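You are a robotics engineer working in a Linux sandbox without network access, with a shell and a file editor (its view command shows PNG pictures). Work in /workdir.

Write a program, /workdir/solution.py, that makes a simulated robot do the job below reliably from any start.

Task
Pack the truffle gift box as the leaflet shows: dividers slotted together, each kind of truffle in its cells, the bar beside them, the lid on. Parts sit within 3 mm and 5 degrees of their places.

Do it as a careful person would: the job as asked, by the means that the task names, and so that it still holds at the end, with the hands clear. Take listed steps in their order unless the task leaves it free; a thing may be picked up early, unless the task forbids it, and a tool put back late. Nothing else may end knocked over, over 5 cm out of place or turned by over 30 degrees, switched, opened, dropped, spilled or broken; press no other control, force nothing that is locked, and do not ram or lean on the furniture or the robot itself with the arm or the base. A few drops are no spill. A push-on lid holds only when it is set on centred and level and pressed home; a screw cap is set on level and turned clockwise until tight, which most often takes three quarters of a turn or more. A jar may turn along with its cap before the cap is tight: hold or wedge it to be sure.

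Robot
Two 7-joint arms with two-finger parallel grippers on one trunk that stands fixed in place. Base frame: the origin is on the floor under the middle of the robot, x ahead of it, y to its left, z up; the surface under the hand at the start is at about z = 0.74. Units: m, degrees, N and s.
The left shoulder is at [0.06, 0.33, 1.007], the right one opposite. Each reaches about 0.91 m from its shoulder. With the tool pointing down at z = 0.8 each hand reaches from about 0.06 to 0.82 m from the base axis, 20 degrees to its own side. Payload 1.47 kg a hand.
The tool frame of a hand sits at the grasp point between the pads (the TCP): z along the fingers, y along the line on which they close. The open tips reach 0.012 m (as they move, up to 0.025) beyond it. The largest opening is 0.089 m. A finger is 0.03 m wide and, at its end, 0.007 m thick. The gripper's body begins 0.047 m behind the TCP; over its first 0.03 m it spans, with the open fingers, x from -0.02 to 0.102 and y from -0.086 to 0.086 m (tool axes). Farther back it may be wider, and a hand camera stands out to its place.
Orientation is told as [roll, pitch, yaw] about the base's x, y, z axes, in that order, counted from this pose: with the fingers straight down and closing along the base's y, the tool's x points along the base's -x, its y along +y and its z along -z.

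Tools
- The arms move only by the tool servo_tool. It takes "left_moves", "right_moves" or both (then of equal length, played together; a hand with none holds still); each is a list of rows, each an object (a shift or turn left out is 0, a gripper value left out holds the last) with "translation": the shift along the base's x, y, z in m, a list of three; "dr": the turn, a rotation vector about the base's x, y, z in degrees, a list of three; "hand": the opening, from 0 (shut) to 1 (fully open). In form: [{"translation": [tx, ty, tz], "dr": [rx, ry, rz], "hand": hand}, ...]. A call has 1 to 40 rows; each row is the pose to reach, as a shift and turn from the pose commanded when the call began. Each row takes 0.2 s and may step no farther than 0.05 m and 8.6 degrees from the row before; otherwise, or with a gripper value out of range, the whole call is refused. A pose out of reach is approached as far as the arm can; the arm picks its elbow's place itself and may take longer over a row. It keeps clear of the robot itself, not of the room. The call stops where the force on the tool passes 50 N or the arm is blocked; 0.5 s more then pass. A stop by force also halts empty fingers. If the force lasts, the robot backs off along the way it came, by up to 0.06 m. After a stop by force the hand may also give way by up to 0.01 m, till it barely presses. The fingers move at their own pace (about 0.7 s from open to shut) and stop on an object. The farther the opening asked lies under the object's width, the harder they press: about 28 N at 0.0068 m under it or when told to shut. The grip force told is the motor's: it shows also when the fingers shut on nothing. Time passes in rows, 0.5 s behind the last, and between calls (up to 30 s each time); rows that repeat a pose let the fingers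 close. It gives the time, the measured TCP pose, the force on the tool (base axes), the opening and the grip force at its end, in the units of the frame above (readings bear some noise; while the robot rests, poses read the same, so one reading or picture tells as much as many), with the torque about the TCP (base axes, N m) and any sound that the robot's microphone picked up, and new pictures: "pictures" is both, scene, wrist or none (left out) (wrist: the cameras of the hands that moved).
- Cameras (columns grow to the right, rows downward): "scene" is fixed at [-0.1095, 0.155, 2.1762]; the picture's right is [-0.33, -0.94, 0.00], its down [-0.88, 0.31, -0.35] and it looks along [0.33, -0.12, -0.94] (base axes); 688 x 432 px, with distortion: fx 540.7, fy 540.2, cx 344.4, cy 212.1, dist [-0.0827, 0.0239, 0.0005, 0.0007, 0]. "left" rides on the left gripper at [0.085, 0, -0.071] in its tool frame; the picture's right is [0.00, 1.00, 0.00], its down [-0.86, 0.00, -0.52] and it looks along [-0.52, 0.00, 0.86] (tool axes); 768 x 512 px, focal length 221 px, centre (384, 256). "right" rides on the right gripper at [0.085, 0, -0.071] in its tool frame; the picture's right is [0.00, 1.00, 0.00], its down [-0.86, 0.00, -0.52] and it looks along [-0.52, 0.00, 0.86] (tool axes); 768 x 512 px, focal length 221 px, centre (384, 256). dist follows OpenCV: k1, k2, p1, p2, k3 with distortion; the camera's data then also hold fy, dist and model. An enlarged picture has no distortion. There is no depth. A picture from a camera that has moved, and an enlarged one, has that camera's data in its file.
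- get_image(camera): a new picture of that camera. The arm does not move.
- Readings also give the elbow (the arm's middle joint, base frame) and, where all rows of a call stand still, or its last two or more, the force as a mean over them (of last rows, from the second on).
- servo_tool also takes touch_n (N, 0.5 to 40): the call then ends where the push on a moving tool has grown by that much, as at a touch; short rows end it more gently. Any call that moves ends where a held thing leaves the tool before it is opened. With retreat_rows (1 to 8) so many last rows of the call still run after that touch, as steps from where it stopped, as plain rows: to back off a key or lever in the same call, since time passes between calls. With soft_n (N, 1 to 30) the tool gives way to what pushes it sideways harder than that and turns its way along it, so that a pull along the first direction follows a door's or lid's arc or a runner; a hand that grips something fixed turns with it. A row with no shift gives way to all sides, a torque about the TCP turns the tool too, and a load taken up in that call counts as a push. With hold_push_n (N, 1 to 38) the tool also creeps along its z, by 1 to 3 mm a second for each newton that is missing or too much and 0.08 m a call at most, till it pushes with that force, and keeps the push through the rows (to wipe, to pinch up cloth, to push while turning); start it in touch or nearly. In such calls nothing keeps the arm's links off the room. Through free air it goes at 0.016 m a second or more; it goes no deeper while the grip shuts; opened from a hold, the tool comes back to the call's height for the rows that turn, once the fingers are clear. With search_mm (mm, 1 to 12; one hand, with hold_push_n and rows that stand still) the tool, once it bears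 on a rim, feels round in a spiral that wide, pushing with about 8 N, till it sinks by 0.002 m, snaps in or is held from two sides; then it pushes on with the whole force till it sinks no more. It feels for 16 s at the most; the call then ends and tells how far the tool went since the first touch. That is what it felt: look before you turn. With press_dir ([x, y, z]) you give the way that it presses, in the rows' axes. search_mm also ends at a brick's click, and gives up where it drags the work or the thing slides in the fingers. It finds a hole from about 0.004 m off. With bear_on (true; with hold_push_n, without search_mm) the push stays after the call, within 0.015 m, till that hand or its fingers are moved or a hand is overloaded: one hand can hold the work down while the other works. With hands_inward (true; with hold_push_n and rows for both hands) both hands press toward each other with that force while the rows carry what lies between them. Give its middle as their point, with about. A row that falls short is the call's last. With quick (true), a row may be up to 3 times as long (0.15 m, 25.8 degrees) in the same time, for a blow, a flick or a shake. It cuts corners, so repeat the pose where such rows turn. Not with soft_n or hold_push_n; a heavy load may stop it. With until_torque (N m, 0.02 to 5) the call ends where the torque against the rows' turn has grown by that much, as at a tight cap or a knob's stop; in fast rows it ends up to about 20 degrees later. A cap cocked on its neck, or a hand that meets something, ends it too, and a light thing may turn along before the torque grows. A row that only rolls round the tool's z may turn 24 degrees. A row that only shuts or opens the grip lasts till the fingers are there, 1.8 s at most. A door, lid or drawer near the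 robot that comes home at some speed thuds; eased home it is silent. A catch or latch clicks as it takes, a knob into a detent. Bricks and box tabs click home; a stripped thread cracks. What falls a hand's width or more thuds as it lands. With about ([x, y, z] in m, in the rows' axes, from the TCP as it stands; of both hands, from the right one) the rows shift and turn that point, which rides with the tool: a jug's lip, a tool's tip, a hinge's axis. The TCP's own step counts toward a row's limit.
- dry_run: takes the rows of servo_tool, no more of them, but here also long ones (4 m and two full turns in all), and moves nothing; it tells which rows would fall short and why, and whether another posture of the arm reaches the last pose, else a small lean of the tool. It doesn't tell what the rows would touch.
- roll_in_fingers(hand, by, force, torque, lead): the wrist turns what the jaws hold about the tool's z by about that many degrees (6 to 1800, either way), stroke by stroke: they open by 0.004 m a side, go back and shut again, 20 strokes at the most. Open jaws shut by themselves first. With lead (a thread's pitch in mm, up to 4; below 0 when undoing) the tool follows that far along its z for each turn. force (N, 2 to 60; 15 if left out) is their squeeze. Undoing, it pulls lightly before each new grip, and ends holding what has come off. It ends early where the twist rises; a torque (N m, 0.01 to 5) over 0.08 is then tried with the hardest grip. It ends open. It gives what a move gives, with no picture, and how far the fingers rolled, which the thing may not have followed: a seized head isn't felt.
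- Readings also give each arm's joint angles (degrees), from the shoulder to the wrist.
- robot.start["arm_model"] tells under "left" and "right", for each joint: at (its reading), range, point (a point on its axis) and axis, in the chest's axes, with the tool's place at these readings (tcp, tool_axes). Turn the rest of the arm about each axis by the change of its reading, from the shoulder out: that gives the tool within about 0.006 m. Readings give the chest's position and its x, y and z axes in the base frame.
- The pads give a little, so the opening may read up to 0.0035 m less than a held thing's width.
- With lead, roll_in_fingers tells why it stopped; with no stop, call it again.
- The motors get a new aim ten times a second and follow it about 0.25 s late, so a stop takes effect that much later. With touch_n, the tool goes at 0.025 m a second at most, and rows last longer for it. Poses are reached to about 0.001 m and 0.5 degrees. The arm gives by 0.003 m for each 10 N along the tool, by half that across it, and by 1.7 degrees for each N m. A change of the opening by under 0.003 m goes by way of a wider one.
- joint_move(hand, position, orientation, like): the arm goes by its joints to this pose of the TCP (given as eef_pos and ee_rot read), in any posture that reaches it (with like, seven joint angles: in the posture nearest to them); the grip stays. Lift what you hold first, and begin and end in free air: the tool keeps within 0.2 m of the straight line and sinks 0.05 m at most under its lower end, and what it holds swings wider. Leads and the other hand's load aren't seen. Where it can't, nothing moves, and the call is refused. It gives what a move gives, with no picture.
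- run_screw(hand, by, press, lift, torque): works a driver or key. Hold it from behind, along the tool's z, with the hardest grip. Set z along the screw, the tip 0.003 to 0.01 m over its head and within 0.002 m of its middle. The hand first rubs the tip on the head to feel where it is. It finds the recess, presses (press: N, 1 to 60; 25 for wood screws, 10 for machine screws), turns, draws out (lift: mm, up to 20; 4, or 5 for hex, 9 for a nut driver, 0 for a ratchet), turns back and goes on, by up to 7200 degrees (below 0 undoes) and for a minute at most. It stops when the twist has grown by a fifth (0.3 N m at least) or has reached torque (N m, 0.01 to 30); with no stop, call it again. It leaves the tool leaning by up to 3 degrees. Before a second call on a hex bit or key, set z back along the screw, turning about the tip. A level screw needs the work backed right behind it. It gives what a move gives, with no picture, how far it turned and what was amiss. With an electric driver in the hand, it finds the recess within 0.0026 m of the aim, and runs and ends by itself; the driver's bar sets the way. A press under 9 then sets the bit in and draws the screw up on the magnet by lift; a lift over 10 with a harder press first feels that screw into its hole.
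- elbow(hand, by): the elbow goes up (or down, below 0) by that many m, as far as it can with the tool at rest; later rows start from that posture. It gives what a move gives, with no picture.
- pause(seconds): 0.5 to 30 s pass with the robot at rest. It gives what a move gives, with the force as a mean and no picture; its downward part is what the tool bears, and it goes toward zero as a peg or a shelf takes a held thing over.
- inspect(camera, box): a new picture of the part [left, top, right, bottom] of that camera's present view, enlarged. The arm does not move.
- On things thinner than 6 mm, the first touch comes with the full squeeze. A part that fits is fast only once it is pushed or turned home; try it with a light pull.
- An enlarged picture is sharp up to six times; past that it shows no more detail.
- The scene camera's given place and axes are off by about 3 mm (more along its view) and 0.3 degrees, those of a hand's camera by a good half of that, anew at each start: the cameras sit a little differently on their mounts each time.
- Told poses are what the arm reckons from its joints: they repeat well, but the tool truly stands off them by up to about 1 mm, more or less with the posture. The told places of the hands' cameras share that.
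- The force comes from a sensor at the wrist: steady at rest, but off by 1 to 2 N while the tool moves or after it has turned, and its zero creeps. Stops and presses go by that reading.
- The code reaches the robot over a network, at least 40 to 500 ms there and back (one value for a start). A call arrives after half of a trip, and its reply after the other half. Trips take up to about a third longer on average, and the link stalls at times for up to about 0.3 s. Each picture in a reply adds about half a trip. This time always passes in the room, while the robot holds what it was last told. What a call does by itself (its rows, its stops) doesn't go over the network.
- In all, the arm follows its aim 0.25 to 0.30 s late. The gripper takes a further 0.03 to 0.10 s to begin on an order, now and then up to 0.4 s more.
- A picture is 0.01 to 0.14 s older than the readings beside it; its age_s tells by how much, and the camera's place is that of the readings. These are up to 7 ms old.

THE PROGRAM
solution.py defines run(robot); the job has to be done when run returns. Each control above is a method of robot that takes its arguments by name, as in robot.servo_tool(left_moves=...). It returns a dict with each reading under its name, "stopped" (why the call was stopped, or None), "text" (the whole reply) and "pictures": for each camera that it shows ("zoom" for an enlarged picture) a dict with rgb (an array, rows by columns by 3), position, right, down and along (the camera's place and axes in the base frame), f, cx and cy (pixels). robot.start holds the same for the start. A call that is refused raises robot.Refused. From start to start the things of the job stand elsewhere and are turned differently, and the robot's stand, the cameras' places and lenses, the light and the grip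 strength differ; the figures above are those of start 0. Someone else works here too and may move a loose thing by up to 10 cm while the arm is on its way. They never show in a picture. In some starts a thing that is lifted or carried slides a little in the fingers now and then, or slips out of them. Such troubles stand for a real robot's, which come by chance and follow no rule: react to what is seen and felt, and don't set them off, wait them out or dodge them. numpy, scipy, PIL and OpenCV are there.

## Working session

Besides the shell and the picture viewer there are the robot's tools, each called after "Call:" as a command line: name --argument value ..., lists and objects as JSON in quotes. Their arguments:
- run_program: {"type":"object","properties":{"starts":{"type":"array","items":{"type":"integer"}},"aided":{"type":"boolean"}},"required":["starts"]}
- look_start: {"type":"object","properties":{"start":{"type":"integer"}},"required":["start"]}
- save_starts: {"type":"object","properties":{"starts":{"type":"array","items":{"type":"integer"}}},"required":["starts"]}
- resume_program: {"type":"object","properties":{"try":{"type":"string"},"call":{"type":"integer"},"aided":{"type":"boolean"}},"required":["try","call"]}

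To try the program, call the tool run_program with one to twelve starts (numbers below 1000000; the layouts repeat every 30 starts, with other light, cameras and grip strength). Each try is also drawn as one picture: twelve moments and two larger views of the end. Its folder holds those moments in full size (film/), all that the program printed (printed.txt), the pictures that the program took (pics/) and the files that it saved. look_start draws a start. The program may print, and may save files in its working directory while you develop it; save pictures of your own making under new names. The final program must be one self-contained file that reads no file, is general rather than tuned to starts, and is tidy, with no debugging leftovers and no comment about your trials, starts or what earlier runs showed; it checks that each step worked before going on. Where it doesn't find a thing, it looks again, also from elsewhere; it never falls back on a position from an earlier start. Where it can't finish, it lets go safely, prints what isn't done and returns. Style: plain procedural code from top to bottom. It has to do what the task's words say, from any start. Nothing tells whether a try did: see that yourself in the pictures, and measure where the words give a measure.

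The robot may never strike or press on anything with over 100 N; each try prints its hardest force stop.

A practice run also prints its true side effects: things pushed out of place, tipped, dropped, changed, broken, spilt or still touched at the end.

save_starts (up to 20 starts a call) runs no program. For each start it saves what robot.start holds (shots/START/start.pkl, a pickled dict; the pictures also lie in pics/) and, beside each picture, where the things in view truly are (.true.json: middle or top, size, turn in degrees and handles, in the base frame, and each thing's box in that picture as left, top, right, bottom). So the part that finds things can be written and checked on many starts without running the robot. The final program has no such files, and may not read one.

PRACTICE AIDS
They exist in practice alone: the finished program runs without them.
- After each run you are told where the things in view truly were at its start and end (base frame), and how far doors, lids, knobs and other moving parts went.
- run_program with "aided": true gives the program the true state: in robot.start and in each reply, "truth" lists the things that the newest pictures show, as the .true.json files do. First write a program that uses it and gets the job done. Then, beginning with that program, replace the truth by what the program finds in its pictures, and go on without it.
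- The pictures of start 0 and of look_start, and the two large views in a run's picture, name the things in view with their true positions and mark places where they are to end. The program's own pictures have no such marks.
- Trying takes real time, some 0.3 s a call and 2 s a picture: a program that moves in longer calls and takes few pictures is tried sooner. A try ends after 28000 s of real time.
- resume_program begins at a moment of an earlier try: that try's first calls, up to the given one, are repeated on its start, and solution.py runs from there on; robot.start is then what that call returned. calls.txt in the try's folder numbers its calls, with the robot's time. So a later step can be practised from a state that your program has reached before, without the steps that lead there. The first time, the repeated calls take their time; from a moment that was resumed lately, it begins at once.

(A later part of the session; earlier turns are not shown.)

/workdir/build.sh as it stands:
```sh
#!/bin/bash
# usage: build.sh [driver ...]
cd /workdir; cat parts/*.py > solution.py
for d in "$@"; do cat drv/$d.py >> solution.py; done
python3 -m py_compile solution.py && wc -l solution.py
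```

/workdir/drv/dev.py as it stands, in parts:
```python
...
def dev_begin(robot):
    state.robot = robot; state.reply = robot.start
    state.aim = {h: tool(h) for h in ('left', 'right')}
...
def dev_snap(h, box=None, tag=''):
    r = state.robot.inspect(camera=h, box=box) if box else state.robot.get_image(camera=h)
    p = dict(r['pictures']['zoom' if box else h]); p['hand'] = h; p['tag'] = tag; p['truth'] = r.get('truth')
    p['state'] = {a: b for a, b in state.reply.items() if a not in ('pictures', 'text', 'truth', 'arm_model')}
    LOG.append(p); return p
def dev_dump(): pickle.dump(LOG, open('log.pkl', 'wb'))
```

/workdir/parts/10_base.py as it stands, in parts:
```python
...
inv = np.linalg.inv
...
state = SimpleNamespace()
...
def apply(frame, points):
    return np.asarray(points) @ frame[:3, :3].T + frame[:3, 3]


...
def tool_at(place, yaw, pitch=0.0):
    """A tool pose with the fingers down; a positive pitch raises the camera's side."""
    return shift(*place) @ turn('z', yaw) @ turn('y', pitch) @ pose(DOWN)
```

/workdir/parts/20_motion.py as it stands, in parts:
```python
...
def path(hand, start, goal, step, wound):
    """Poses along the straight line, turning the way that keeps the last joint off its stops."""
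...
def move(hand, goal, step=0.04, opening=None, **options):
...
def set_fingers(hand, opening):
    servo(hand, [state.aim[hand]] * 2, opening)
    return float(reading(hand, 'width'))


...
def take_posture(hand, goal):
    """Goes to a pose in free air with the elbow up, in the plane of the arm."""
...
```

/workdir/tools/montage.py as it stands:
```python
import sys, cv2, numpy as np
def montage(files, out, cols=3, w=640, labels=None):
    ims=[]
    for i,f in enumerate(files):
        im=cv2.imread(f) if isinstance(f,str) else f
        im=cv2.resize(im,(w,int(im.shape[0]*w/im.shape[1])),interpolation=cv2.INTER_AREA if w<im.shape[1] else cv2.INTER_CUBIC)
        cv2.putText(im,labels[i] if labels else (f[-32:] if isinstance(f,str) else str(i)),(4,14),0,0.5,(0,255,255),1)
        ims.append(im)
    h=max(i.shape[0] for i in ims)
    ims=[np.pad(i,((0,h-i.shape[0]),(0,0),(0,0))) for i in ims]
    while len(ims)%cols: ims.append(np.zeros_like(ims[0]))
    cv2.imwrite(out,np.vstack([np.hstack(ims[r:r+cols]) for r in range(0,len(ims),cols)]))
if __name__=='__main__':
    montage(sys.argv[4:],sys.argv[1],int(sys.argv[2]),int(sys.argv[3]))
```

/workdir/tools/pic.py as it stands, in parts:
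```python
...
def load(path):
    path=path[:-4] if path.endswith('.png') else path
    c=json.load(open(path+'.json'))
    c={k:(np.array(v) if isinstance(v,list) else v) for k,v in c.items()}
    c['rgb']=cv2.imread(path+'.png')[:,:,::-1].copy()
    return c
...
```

```bash
cd /workdir && python3 -c "
import sys,pickle; sys.path.insert(0,'tools')
from montage import montage
ims=[];lab=[]
for s in (1,3,7,8):
    L=pickle.load(open(f'runs/009_start{s}/log.pkl','rb'))
    for p in L: ims.append(p['rgb'][::-1,::-1,::-1].copy()); lab.append(f'{s} '+p['tag'])
montage(ims,'view/a.png',5,380,lab)
for p in L[:2]: print([ (t['name'][:8],t['centre'],t['yaw'],t['tilt']) for t in p['truth']] if isinstance(p['truth'],list) else p['truth'])
"
```

```text
[('gift box', [0.46, 0.193, 0.753], -81.0, 0), ('short ca', [0.587, 0.564, 0.755], -101.0, 0), ('short ca', [0.619, 0.557, 0.755], -101.0, 0), ('short ca', [0.652, 0.551, 0.755], -101.0, 0), ('short ca', [0.684, 0.544, 0.755], -101.0, 0), ('long car', [0.716, 0.537, 0.755], -101.0, 0), ('long car', [0.749, 0.531, 0.755], -101.0, 0), ('cocoa tr', [0.363, 0.004, 0.762], -122.0, 0), ('cocoa tr', [0.431, -0.03, 0.762], -88.0, 0), ('cocoa tr', [0.521, -0.006, 0.762], -102.0, 0), ('coconut ', [0.344, -0.073, 0.762], -169.0, 0), ('coconut ', [0.434, -0.094, 0.762], -88.0, 0), ('coconut ', [0.557, -0.09, 0.756], 92.0, 74), ('pistachi', [0.343, -0.132, 0.762], -10.0, 0), ('pistachi', [0.389, -0.154, 0.762], 1.0, 0), ('pistachi', [0.5, -0.155, 0.762], -88.0, 0)]
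[('gift box', [0.46, 0.193, 0.753], -81.0, 0), ('short ca', [0.587, 0.564, 0.755], -101.0, 0), ('short ca', [0.619, 0.557, 0.755], -101.0, 0), ('short ca', [0.652, 0.551, 0.755], -101.0, 0), ('short ca', [0.684, 0.544, 0.755], -101.0, 0), ('long car', [0.716, 0.537, 0.755], -101.0, 0), ('long car', [0.749, 0.531, 0.755], -101.0, 0), ('cocoa tr', [0.363, 0.004, 0.762], -122.0, 0), ('cocoa tr', [0.431, -0.03, 0.762], -88.0, 0), ('cocoa tr', [0.521, -0.006, 0.762], -102.0, 0), ('coconut ', [0.344, -0.073, 0.762], -169.0, 0), ('coconut ', [0.434, -0.094, 0.762], -88.0, 0), ('coconut ', [0.557, -0.09, 0.756], 92.0, 74), ('pistachi', [0.343, -0.132, 0.762], -10.0, 0), ('pistachi', [0.389, -0.154, 0.762], 1.0, 0), ('pistachi', [0.5, -0.155, 0.762], -88.0, 0)]
```

View /workdir/view/a.png

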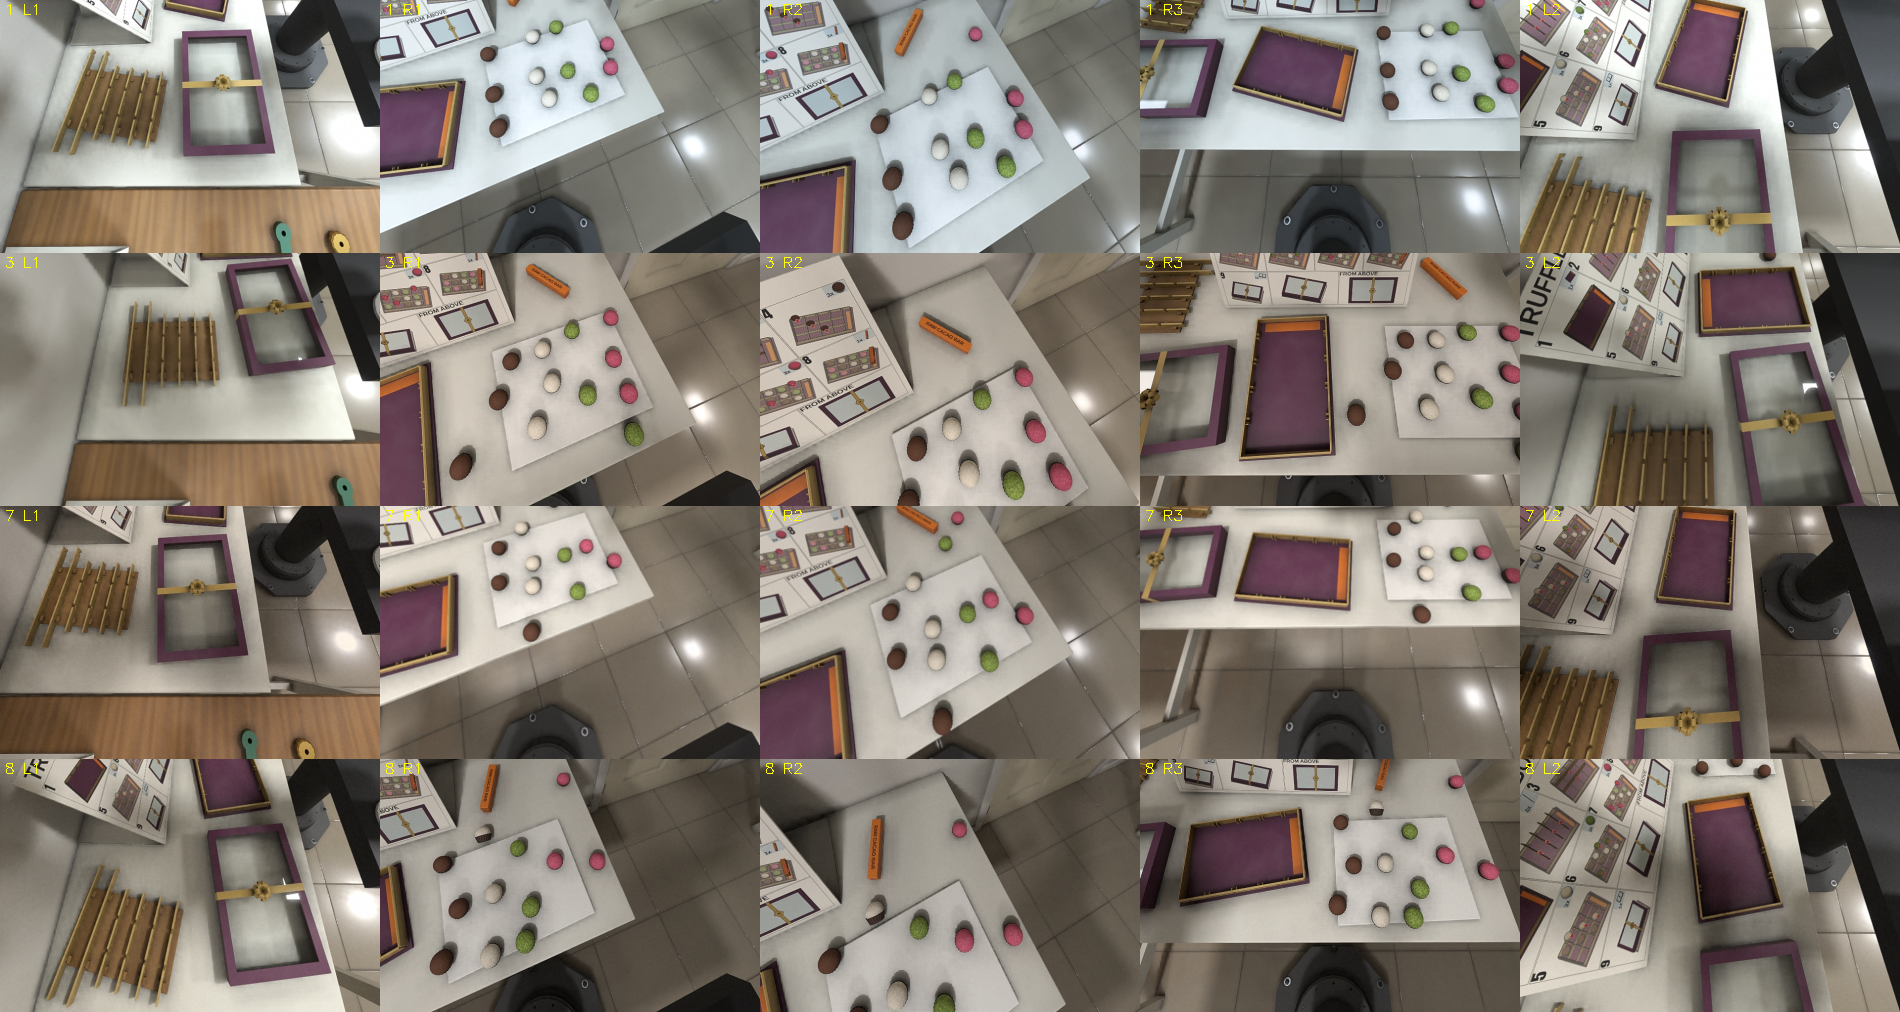

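```bash
cd /workdir && cat > drv/e2.py <<'E'
def run(robot):
    dev_begin(robot)
    Z=[192,20,576,276]
    for h in ('left','right'):
        a=state.aim[h].copy(); a[2,3]=1.15; move(h,a)
    take_posture('left', tool_at((0.55,0.45,1.15),270))
    take_posture('right', tool_at((0.46,-0.22,1.15),340))
    dev_snap('left',Z,'L1'); truth=dev_snap('right',Z,'R1')['truth']
    ok=move('right', tool_at((0.62,-0.22,1.15),340)); dev_snap('right',Z,'R2')
    ok&=move('right', tool_at((0.52,0.02,1.15),0)); dev_snap('right',Z,'R3')
    ok&=move('right', tool_at((0.40,-0.3,1.15),270))
    ok&=move('left', tool_at((0.52,0.22,1.15),270)); dev_snap('left',Z,'L2')
    move('left', tool_at((0.5,0.5,1.15),270))
    set_fingers('right',0.005)
    T=[t for t in truth if 'truffle' in t['name']]
    T=[t for t in T if t['tilt']>5]+[t for t in T if t['tilt']<=5][::3]
    for t in T[:4]:
        c=np.array(t['centre'])
        for d in ((-0.12,0,0.17),(0,0.11,0.17),(0.02,-0.04,0.17)):
            g=tool_at(c+d+np.array([0,-0.085,-0.071]),270)
            ok&=move('right',g)
            q=apply(inv(g),c)-[0.085,0,-0.071]; z=q@[-.52,0,.854]; u=384+220.7*q[1]/z; v=256+220.7*(q@[-.854,0,-.52])/z
            u=int(np.clip(u,66,700)); v=int(np.clip(v,44,400))
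            dev_snap('right',[u-66,v-44,u+66,v+44],'T')['thing']=t
    print(ok)
    dev_dump()
E
./build.sh dev e2
```

```text
224 solution.py
```

Call:
run_program --starts '[10,11,12,13,14,15,16,17,18,19]' --aided true

```text
start 10: the program ran to its end; ended at 60 s after 39 calls; force stops 0; side effects: none; picture: runs/010_start10/film.png
truly, at the start (base frame, m): gift box middle [0.402, 0.019, 0.753], turned -109.0 degrees; short card divider middle [0.494, 0.372, 0.755], turned -92.0 degrees; short card divider middle [0.527, 0.371, 0.755], turned -92.0 degrees; short card divider middle [0.56, 0.37, 0.755], turned -92.0 degrees; short card divider middle [0.593, 0.369, 0.755], turned -92.0 degrees; long card divider middle [0.625, 0.367, 0.755], turned -92.0 degrees; long card divider middle [0.658, 0.365, 0.755], turned -92.0 degrees; cocoa truffle middle [0.282, -0.172, 0.756], turned -122.0 degrees; cocoa truffle middle [0.4, -0.179, 0.762], turned -142.0 degrees; cocoa truffle middle [0.472, -0.211, 0.762], turned -90.0 degrees; coconut truffle middle [0.344, -0.275, 0.762], turned -90.0 degrees; coconut truffle middle [0.408, -0.275, 0.762], turned -90.0 degrees; coconut truffle middle [0.472, -0.275, 0.762], turned -90.0 degrees; pistachio truffle middle [0.282, -0.274, 0.756], turned -177.0 degrees; pistachio truffle middle [0.422, -0.353, 0.762], turned -72.0 degrees; pistachio truffle middle [0.55, -0.348, 0.756], turned -169.0 degrees
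truly, at the end (base frame, m): gift box middle [0.402, 0.019, 0.753], turned -109.0 degrees; short card divider middle [0.494, 0.372, 0.755], turned -92.0 degrees; short card divider middle [0.527, 0.371, 0.755], turned -92.0 degrees; short card divider middle [0.56, 0.37, 0.755], turned -92.0 degrees; short card divider middle [0.593, 0.369, 0.755], turned -92.0 degrees; long card divider middle [0.625, 0.367, 0.755], turned -92.0 degrees; long card divider middle [0.658, 0.365, 0.755], turned -92.0 degrees; cocoa truffle middle [0.282, -0.172, 0.756], turned -122.0 degrees; cocoa truffle middle [0.4, -0.179, 0.762], turned -142.0 degrees; cocoa truffle middle [0.472, -0.211, 0.762], turned -90.0 degrees; coconut truffle middle [0.344, -0.275, 0.762], turned -90.0 degrees; coconut truffle middle [0.408, -0.275, 0.762], turned -90.0 degrees; coconut truffle middle [0.472, -0.275, 0.762], turned -90.0 degrees; pistachio truffle middle [0.282, -0.274, 0.756], turned -177.0 degrees; pistachio truffle middle [0.422, -0.353, 0.762], turned -72.0 degrees; pistachio truffle middle [0.549, -0.348, 0.756], turned -169.0 degrees
False

start 11: the program ran to its end; ended at 48 s after 39 calls; force stops 0; side effects: none; picture: runs/010_start11/film.png
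truly, at the start (base frame, m): gift box middle [0.433, 0.165, 0.753], turned -90.0 degrees; short card divider middle [0.549, 0.503, 0.755], turned -91.0 degrees; short card divider middle [0.582, 0.502, 0.755], turned -91.0 degrees; short card divider middle [0.615, 0.502, 0.755], turned -91.0 degrees; short card divider middle [0.648, 0.502, 0.755], turned -91.0 degrees; long card divider middle [0.681, 0.501, 0.755], turned -91.0 degrees; long card divider middle [0.714, 0.501, 0.755], turned -91.0 degrees; cocoa truffle middle [0.275, -0.034, 0.756], turned -177.0 degrees; cocoa truffle middle [0.409, 0.021, 0.756], turned -16.0 degrees; cocoa truffle middle [0.469, -0.039, 0.762], turned -90.0 degrees; coconut truffle middle [0.333, -0.086, 0.762], turned 30.0 degrees; coconut truffle middle [0.395, -0.109, 0.762], turned -40.0 degrees; coconut truffle middle [0.469, -0.103, 0.762], turned -90.0 degrees; pistachio truffle middle [0.28, -0.189, 0.756], turned -142.0 degrees; pistachio truffle middle [0.411, -0.183, 0.762], turned 48.0 degrees; pistachio truffle middle [0.469, -0.167, 0.762], turned -90.0 degrees
truly, at the end (base frame, m): gift box middle [0.433, 0.165, 0.753], turned -90.0 degrees; short card divider middle [0.549, 0.503, 0.755], turned -91.0 degrees; short card divider middle [0.582, 0.502, 0.755], turned -91.0 degrees; short card divider middle [0.615, 0.502, 0.755], turned -91.0 degrees; short card divider middle [0.648, 0.502, 0.755], turned -91.0 degrees; long card divider middle [0.681, 0.501, 0.755], turned -91.0 degrees; long card divider middle [0.714, 0.501, 0.755], turned -91.0 degrees; cocoa truffle middle [0.275, -0.034, 0.756], turned -177.0 degrees; cocoa truffle middle [0.409, 0.021, 0.756], turned -16.0 degrees; cocoa truffle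 middle [0.469, -0.039, 0.762], turned -90.0 degrees; coconut truffle middle [0.333, -0.086, 0.762], turned 30.0 degrees; coconut truffle middle [0.395, -0.109, 0.762], turned -40.0 degrees; coconut truffle middle [0.469, -0.103, 0.762], turned -90.0 degrees; pistachio truffle middle [0.28, -0.189, 0.756], turned -142.0 degrees; pistachio truffle middle [0.411, -0.183, 0.762], turned 48.0 degrees; pistachio truffle middle [0.469, -0.167, 0.762], turned -90.0 degrees
False

start 12: the program ran to its end; ended at 46 s after 33 calls; force stops 0; side effects: none; picture: runs/010_start12/film.png
truly, at the start (base frame, m): gift box middle [0.511, 0.044, 0.753], turned -86.0 degrees; short card divider middle [0.644, 0.353, 0.755], turned -90.0 degrees; short card divider middle [0.677, 0.353, 0.755], turned -90.0 degrees; short card divider middle [0.71, 0.353, 0.755], turned -90.0 degrees; short card divider middle [0.743, 0.352, 0.755], turned -90.0 degrees; long card divider middle [0.776, 0.352, 0.755], turned -90.0 degrees; long card divider middle [0.809, 0.351, 0.755], turned -90.0 degrees; cocoa truffle middle [0.419, -0.121, 0.756], turned -14.0 degrees; cocoa truffle middle [0.495, -0.207, 0.762], turned 90.0 degrees; cocoa truffle middle [0.601, -0.156, 0.762], turned -34.0 degrees; coconut truffle middle [0.416, -0.263, 0.762], turned 3.0 degrees; coconut truffle middle [0.505, -0.253, 0.762], turned -90.0 degrees; coconut truffle middle [0.569, -0.253, 0.762], turned -90.0 degrees; pistachio truffle middle [0.381, -0.346, 0.756], turned 75.0 degrees; pistachio truffle middle [0.505, -0.317, 0.762], turned -90.0 degrees; pistachio truffle middle [0.585, -0.342, 0.762], turned -28.0 degrees
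truly, at the end (base frame, m): gift box middle [0.511, 0.044, 0.753], turned -86.0 degrees; short card divider middle [0.644, 0.353, 0.755], turned -90.0 degrees; short card divider middle [0.677, 0.353, 0.755], turned -90.0 degrees; short card divider middle [0.71, 0.353, 0.755], turned -90.0 degrees; short card divider middle [0.743, 0.352, 0.755], turned -90.0 degrees; long card divider middle [0.776, 0.352, 0.755], turned -90.0 degrees; long card divider middle [0.809, 0.351, 0.755], turned -90.0 degrees; cocoa truffle middle [0.419, -0.121, 0.756], turned -14.0 degrees; cocoa truffle middle [0.495, -0.207, 0.762], turned 90.0 degrees; cocoa truffle middle [0.601, -0.156, 0.762], turned -34.0 degrees; coconut truffle middle [0.416, -0.263, 0.762], turned 3.0 degrees; coconut truffle middle [0.505, -0.253, 0.762], turned -90.0 degrees; coconut truffle middle [0.569, -0.253, 0.762], turned -90.0 degrees; pistachio truffle middle [0.381, -0.346, 0.756], turned 75.0 degrees; pistachio truffle middle [0.505, -0.317, 0.762], turned -90.0 degrees; pistachio truffle middle [0.585, -0.342, 0.762], turned -28.0 degrees
True

start 13: the program ran to its end; ended at 58 s after 39 calls; force stops 0; side effects: none; picture: runs/010_start13/film.png
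truly, at the start (base frame, m): gift box middle [0.463, 0.121, 0.753], turned -95.0 degrees; short card divider middle [0.544, 0.447, 0.755], turned -85.0 degrees; short card divider middle [0.577, 0.45, 0.755], turned -85.0 degrees; short card divider middle [0.61, 0.453, 0.755], turned -85.0 degrees; short card divider middle [0.643, 0.456, 0.755], turned -85.0 degrees; long card divider middle [0.676, 0.458, 0.755], turned -85.0 degrees; long card divider middle [0.709, 0.461, 0.755], turned -85.0 degrees; cocoa truffle middle [0.369, -0.071, 0.762], turned -152.0 degrees; cocoa truffle middle [0.455, -0.089, 0.762], turned -90.0 degrees; cocoa truffle middle [0.518, -0.079, 0.762], turned 32.0 degrees; coconut truffle middle [0.391, -0.153, 0.762], turned -90.0 degrees; coconut truffle middle [0.455, -0.153, 0.762], turned -90.0 degrees; coconut truffle middle [0.511, -0.15, 0.762], turned 56.0 degrees; pistachio truffle middle [0.326, -0.292, 0.756], turned -103.0 degrees; pistachio truffle middle [0.483, -0.278, 0.762], turned 140.0 degrees; pistachio truffle middle [0.566, -0.296, 0.76], turned 19.0 degrees
truly, at the end (base frame, m): gift box middle [0.463, 0.121, 0.753], turned -95.0 degrees; short card divider middle [0.544, 0.447, 0.755], turned -85.0 degrees; short card divider middle [0.577, 0.45, 0.755], turned -85.0 degrees; short card divider middle [0.61, 0.453, 0.755], turned -85.0 degrees; short card divider middle [0.643, 0.456, 0.755], turned -85.0 degrees; long card divider middle [0.676, 0.458, 0.755], turned -85.0 degrees; long card divider middle [0.709, 0.461, 0.755], turned -85.0 degrees; cocoa truffle middle [0.369, -0.071, 0.762], turned -152.0 degrees; cocoa truffle middle [0.455, -0.089, 0.762], turned -90.0 degrees; cocoa truffle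 middle [0.518, -0.079, 0.762], turned 32.0 degrees; coconut truffle middle [0.391, -0.153, 0.762], turned -90.0 degrees; coconut truffle middle [0.455, -0.153, 0.762], turned -90.0 degrees; coconut truffle middle [0.511, -0.15, 0.762], turned 56.0 degrees; pistachio truffle middle [0.326, -0.292, 0.756], turned -103.0 degrees; pistachio truffle middle [0.483, -0.278, 0.762], turned 140.0 degrees; pistachio truffle middle [0.566, -0.296, 0.76], turned 19.0 degrees
True

start 14: the program ran to its end; ended at 56 s after 39 calls; force stops 0; side effects: none; picture: runs/010_start14/film.png
truly, at the start (base frame, m): gift box middle [0.389, 0.056, 0.753], turned 98.0 degrees; short card divider middle [0.518, 0.392, 0.755], turned -83.0 degrees; short card divider middle [0.551, 0.396, 0.755], turned -83.0 degrees; short card divider middle [0.583, 0.4, 0.755], turned -83.0 degrees; short card divider middle [0.616, 0.404, 0.755], turned -83.0 degrees; long card divider middle [0.649, 0.408, 0.755], turned -83.0 degrees; long card divider middle [0.682, 0.412, 0.755], turned -83.0 degrees; cocoa truffle middle [0.286, -0.156, 0.756], turned -70.0 degrees; cocoa truffle middle [0.411, -0.13, 0.762], turned 9.0 degrees; cocoa truffle middle [0.497, -0.15, 0.762], turned 39.0 degrees; coconut truffle middle [0.298, -0.227, 0.759], turned 105.0 degrees; coconut truffle middle [0.38, -0.208, 0.762], turned 143.0 degrees; coconut truffle middle [0.448, -0.214, 0.762], turned 172.0 degrees; pistachio truffle middle [0.277, -0.307, 0.756], turned -48.0 degrees; pistachio truffle middle [0.393, -0.271, 0.762], turned -102.0 degrees; pistachio truffle middle [0.558, -0.304, 0.756], turned -67.0 degrees
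truly, at the end (base frame, m): gift box middle [0.389, 0.056, 0.753], turned 98.0 degrees; short card divider middle [0.518, 0.392, 0.755], turned -83.0 degrees; short card divider middle [0.551, 0.396, 0.755], turned -83.0 degrees; short card divider middle [0.583, 0.4, 0.755], turned -83.0 degrees; short card divider middle [0.616, 0.404, 0.755], turned -83.0 degrees; long card divider middle [0.649, 0.408, 0.755], turned -83.0 degrees; long card divider middle [0.682, 0.412, 0.755], turned -83.0 degrees; cocoa truffle middle [0.286, -0.156, 0.756], turned -70.0 degrees; cocoa truffle middle [0.411, -0.13, 0.762], turned 9.0 degrees; cocoa truffle middle [0.497, -0.15, 0.762], turned 39.0 degrees; coconut truffle middle [0.298, -0.227, 0.759], turned 105.0 degrees; coconut truffle middle [0.38, -0.208, 0.762], turned 143.0 degrees; coconut truffle middle [0.448, -0.214, 0.762], turned 172.0 degrees; pistachio truffle middle [0.277, -0.307, 0.756], turned -48.0 degrees; pistachio truffle middle [0.393, -0.271, 0.762], turned -102.0 degrees; pistachio truffle middle [0.558, -0.304, 0.756], turned -67.0 degrees
False

start 15: the program ran to its end; ended at 53 s after 39 calls; force stops 0; side effects: none; picture: runs/010_start15/film.png
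truly, at the start (base frame, m): gift box middle [0.424, 0.073, 0.753], turned -90.0 degrees; short card divider middle [0.512, 0.435, 0.755], turned -102.0 degrees; short card divider middle [0.544, 0.428, 0.755], turned -102.0 degrees; short card divider middle [0.576, 0.421, 0.755], turned -102.0 degrees; short card divider middle [0.608, 0.414, 0.755], turned -102.0 degrees; long card divider middle [0.64, 0.406, 0.755], turned -102.0 degrees; long card divider middle [0.673, 0.399, 0.755], turned -102.0 degrees; cocoa truffle middle [0.341, -0.139, 0.762], turned -90.0 degrees; cocoa truffle middle [0.384, -0.089, 0.759], turned 87.0 degrees; cocoa truffle middle [0.514, -0.09, 0.759], turned 71.0 degrees; coconut truffle middle [0.341, -0.203, 0.762], turned -90.0 degrees; coconut truffle middle [0.405, -0.203, 0.762], turned -90.0 degrees; coconut truffle middle [0.436, -0.157, 0.762], turned 0.0 degrees; pistachio truffle middle [0.341, -0.267, 0.762], turned -90.0 degrees; pistachio truffle middle [0.405, -0.267, 0.762], turned -90.0 degrees; pistachio truffle middle [0.524, -0.253, 0.756], turned 30.0 degrees
truly, at the end (base frame, m): gift box middle [0.424, 0.073, 0.753], turned -90.0 degrees; short card divider middle [0.512, 0.435, 0.755], turned -102.0 degrees; short card divider middle [0.544, 0.428, 0.755], turned -102.0 degrees; short card divider middle [0.576, 0.421, 0.755], turned -102.0 degrees; short card divider middle [0.608, 0.414, 0.755], turned -102.0 degrees; long card divider middle [0.64, 0.406, 0.755], turned -102.0 degrees; long card divider middle [0.673, 0.399, 0.755], turned -102.0 degrees; cocoa truffle middle [0.341, -0.139, 0.762], turned -90.0 degrees; cocoa truffle middle [0.384, -0.089, 0.759], turned 87.0 degrees; cocoa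 truffle middle [0.514, -0.09, 0.759], turned 71.0 degrees; coconut truffle middle [0.341, -0.203, 0.762], turned -90.0 degrees; coconut truffle middle [0.405, -0.203, 0.762], turned -90.0 degrees; coconut truffle middle [0.436, -0.157, 0.762], turned 0.0 degrees; pistachio truffle middle [0.341, -0.267, 0.762], turned -90.0 degrees; pistachio truffle middle [0.405, -0.267, 0.762], turned -90.0 degrees; pistachio truffle middle [0.524, -0.253, 0.756], turned 30.0 degrees
True

start 16: the program ran to its end; ended at 55 s after 39 calls; force stops 0; side effects: none; picture: runs/010_start16/film.png
truly, at the start (base frame, m): gift box middle [0.454, 0.044, 0.753], turned -89.0 degrees; short card divider middle [0.575, 0.401, 0.755], turned -106.0 degrees; short card divider middle [0.606, 0.392, 0.755], turned -106.0 degrees; short card divider middle [0.638, 0.383, 0.755], turned -106.0 degrees; short card divider middle [0.67, 0.374, 0.755], turned -106.0 degrees; long card divider middle [0.701, 0.364, 0.755], turned -106.0 degrees; long card divider middle [0.733, 0.354, 0.755], turned -106.0 degrees; cocoa truffle middle [0.346, -0.13, 0.756], turned 46.0 degrees; cocoa truffle middle [0.44, -0.196, 0.762], turned 102.0 degrees; cocoa truffle middle [0.531, -0.232, 0.762], turned -173.0 degrees; coconut truffle middle [0.411, -0.271, 0.762], turned -89.0 degrees; coconut truffle middle [0.475, -0.27, 0.762], turned -89.0 degrees; coconut truffle middle [0.586, -0.267, 0.76], turned -9.0 degrees; pistachio truffle middle [0.411, -0.335, 0.762], turned -89.0 degrees; pistachio truffle middle [0.475, -0.334, 0.762], turned -89.0 degrees; pistachio truffle middle [0.536, -0.348, 0.762], turned 76.0 degrees
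truly, at the end (base frame, m): gift box middle [0.454, 0.044, 0.753], turned -89.0 degrees; short card divider middle [0.575, 0.401, 0.755], turned -106.0 degrees; short card divider middle [0.606, 0.392, 0.755], turned -106.0 degrees; short card divider middle [0.638, 0.383, 0.755], turned -106.0 degrees; short card divider middle [0.67, 0.374, 0.755], turned -106.0 degrees; long card divider middle [0.701, 0.364, 0.755], turned -106.0 degrees; long card divider middle [0.733, 0.354, 0.755], turned -106.0 degrees; cocoa truffle middle [0.346, -0.13, 0.756], turned 46.0 degrees; cocoa truffle middle [0.44, -0.196, 0.762], turned 102.0 degrees; cocoa truffle middle [0.531, -0.232, 0.762], turned -173.0 degrees; coconut truffle middle [0.411, -0.271, 0.762], turned -89.0 degrees; coconut truffle middle [0.475, -0.27, 0.762], turned -89.0 degrees; coconut truffle middle [0.586, -0.267, 0.76], turned -9.0 degrees; pistachio truffle middle [0.411, -0.335, 0.762], turned -89.0 degrees; pistachio truffle middle [0.475, -0.334, 0.762], turned -89.0 degrees; pistachio truffle middle [0.536, -0.348, 0.762], turned 76.0 degrees
True

start 17: the program ran to its end; ended at 51 s after 39 calls; force stops 0; side effects: none; picture: runs/010_start17/film.png
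truly, at the start (base frame, m): gift box middle [0.408, 0.022, 0.753], turned -78.0 degrees; short card divider middle [0.514, 0.331, 0.755], turned -84.0 degrees; short card divider middle [0.547, 0.335, 0.755], turned -84.0 degrees; short card divider middle [0.579, 0.338, 0.755], turned -84.0 degrees; short card divider middle [0.612, 0.342, 0.755], turned -84.0 degrees; long card divider middle [0.645, 0.345, 0.755], turned -84.0 degrees; long card divider middle [0.678, 0.348, 0.755], turned -84.0 degrees; cocoa truffle middle [0.296, -0.162, 0.76], turned -142.0 degrees; cocoa truffle middle [0.405, -0.189, 0.762], turned -90.0 degrees; cocoa truffle middle [0.517, -0.166, 0.759], turned -117.0 degrees; coconut truffle middle [0.34, -0.229, 0.762], turned 171.0 degrees; coconut truffle middle [0.405, -0.253, 0.762], turned -90.0 degrees; coconut truffle middle [0.503, -0.264, 0.762], turned -146.0 degrees; pistachio truffle middle [0.278, -0.285, 0.756], turned -57.0 degrees; pistachio truffle middle [0.405, -0.317, 0.762], turned -90.0 degrees; pistachio truffle middle [0.461, -0.35, 0.762], turned -39.0 degrees
truly, at the end (base frame, m): gift box middle [0.408, 0.022, 0.753], turned -78.0 degrees; short card divider middle [0.514, 0.331, 0.755], turned -84.0 degrees; short card divider middle [0.547, 0.335, 0.755], turned -84.0 degrees; short card divider middle [0.579, 0.338, 0.755], turned -84.0 degrees; short card divider middle [0.612, 0.342, 0.755], turned -84.0 degrees; long card divider middle [0.645, 0.345, 0.755], turned -84.0 degrees; long card divider middle [0.678, 0.348, 0.755], turned -84.0 degrees; cocoa truffle middle [0.296, -0.162, 0.76], turned -142.0 degrees; cocoa truffle middle [0.405, -0.189, 0.762], turned -90.0 degrees; cocoa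 truffle middle [0.517, -0.166, 0.759], turned -117.0 degrees; coconut truffle middle [0.34, -0.229, 0.762], turned 171.0 degrees; coconut truffle middle [0.405, -0.253, 0.762], turned -90.0 degrees; coconut truffle middle [0.503, -0.264, 0.762], turned -146.0 degrees; pistachio truffle middle [0.278, -0.285, 0.756], turned -57.0 degrees; pistachio truffle middle [0.405, -0.317, 0.762], turned -90.0 degrees; pistachio truffle middle [0.461, -0.35, 0.762], turned -39.0 degrees
True

start 18: the program ran to its end; ended at 64 s after 39 calls; force stops 0; side effects: none; picture: runs/010_start18/film.png
truly, at the start (base frame, m): gift box middle [0.48, 0.129, 0.753], turned -85.0 degrees; short card divider middle [0.599, 0.473, 0.755], turned -91.0 degrees; short card divider middle [0.632, 0.473, 0.755], turned -91.0 degrees; short card divider middle [0.665, 0.472, 0.755], turned -91.0 degrees; short card divider middle [0.698, 0.472, 0.755], turned -91.0 degrees; long card divider middle [0.731, 0.471, 0.755], turned -91.0 degrees; long card divider middle [0.764, 0.471, 0.755], turned -91.0 degrees; cocoa truffle middle [0.327, -0.027, 0.756], turned -12.0 degrees; cocoa truffle middle [0.473, -0.079, 0.762], turned -66.0 degrees; cocoa truffle middle [0.542, -0.054, 0.76], turned 38.0 degrees; coconut truffle middle [0.379, -0.12, 0.762], turned -51.0 degrees; coconut truffle middle [0.462, -0.166, 0.762], turned -89.0 degrees; coconut truffle middle [0.526, -0.165, 0.762], turned -89.0 degrees; pistachio truffle middle [0.352, -0.243, 0.759], turned -70.0 degrees; pistachio truffle middle [0.463, -0.23, 0.762], turned -89.0 degrees; pistachio truffle middle [0.527, -0.229, 0.762], turned -89.0 degrees
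truly, at the end (base frame, m): gift box middle [0.48, 0.129, 0.753], turned -85.0 degrees; short card divider middle [0.599, 0.473, 0.755], turned -91.0 degrees; short card divider middle [0.632, 0.473, 0.755], turned -91.0 degrees; short card divider middle [0.665, 0.472, 0.755], turned -91.0 degrees; short card divider middle [0.698, 0.472, 0.755], turned -91.0 degrees; long card divider middle [0.731, 0.471, 0.755], turned -91.0 degrees; long card divider middle [0.764, 0.471, 0.755], turned -91.0 degrees; cocoa truffle middle [0.327, -0.027, 0.756], turned -12.0 degrees; cocoa truffle middle [0.473, -0.079, 0.762], turned -66.0 degrees; cocoa truffle middle [0.542, -0.054, 0.76], turned 38.0 degrees; coconut truffle middle [0.379, -0.12, 0.762], turned -51.0 degrees; coconut truffle middle [0.462, -0.166, 0.762], turned -89.0 degrees; coconut truffle middle [0.526, -0.165, 0.762], turned -89.0 degrees; pistachio truffle middle [0.352, -0.243, 0.759], turned -70.0 degrees; pistachio truffle middle [0.463, -0.23, 0.762], turned -89.0 degrees; pistachio truffle middle [0.527, -0.229, 0.762], turned -89.0 degrees
True

start 19: the program ran to its end; ended at 50 s after 33 calls; force stops 0; side effects: none; picture: runs/010_start19/film.png
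truly, at the start (base frame, m): gift box middle [0.546, 0.081, 0.753], turned 180.0 degrees; short card divider middle [0.647, 0.498, 0.755], turned -92.0 degrees; short card divider middle [0.68, 0.497, 0.755], turned -92.0 degrees; short card divider middle [0.713, 0.495, 0.755], turned -92.0 degrees; short card divider middle [0.746, 0.494, 0.755], turned -92.0 degrees; long card divider middle [0.779, 0.492, 0.755], turned -92.0 degrees; long card divider middle [0.812, 0.49, 0.755], turned -92.0 degrees; cocoa truffle middle [0.457, -0.058, 0.762], turned -64.0 degrees; cocoa truffle middle [0.542, -0.077, 0.762], turned -89.0 degrees; cocoa truffle middle [0.629, -0.073, 0.762], turned -129.0 degrees; coconut truffle middle [0.429, -0.146, 0.756], turned 143.0 degrees; coconut truffle middle [0.544, -0.141, 0.762], turned -89.0 degrees; coconut truffle middle [0.608, -0.139, 0.762], turned -89.0 degrees; pistachio truffle middle [0.529, -0.188, 0.762], turned 5.0 degrees; pistachio truffle middle [0.551, -0.245, 0.762], turned -6.0 degrees; pistachio truffle middle [0.644, -0.203, 0.762], turned -9.0 degrees
truly, at the end (base frame, m): gift box middle [0.546, 0.081, 0.753], turned 180.0 degrees; short card divider middle [0.647, 0.498, 0.755], turned -92.0 degrees; short card divider middle [0.68, 0.497, 0.755], turned -92.0 degrees; short card divider middle [0.713, 0.495, 0.755], turned -92.0 degrees; short card divider middle [0.746, 0.494, 0.755], turned -92.0 degrees; long card divider middle [0.779, 0.492, 0.755], turned -92.0 degrees; long card divider middle [0.812, 0.49, 0.755], turned -92.0 degrees; cocoa truffle middle [0.457, -0.058, 0.762], turned -64.0 degrees; cocoa truffle middle [0.542, -0.077, 0.762], turned -89.0 degrees; cocoa truffle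 middle [0.629, -0.073, 0.762], turned -129.0 degrees; coconut truffle middle [0.429, -0.146, 0.756], turned 143.0 degrees; coconut truffle middle [0.544, -0.141, 0.762], turned -89.0 degrees; coconut truffle middle [0.608, -0.139, 0.762], turned -89.0 degrees; pistachio truffle middle [0.529, -0.188, 0.762], turned 5.0 degrees; pistachio truffle middle [0.551, -0.245, 0.762], turned -6.0 degrees; pistachio truffle middle [0.644, -0.203, 0.762], turned -9.0 degrees
True
```

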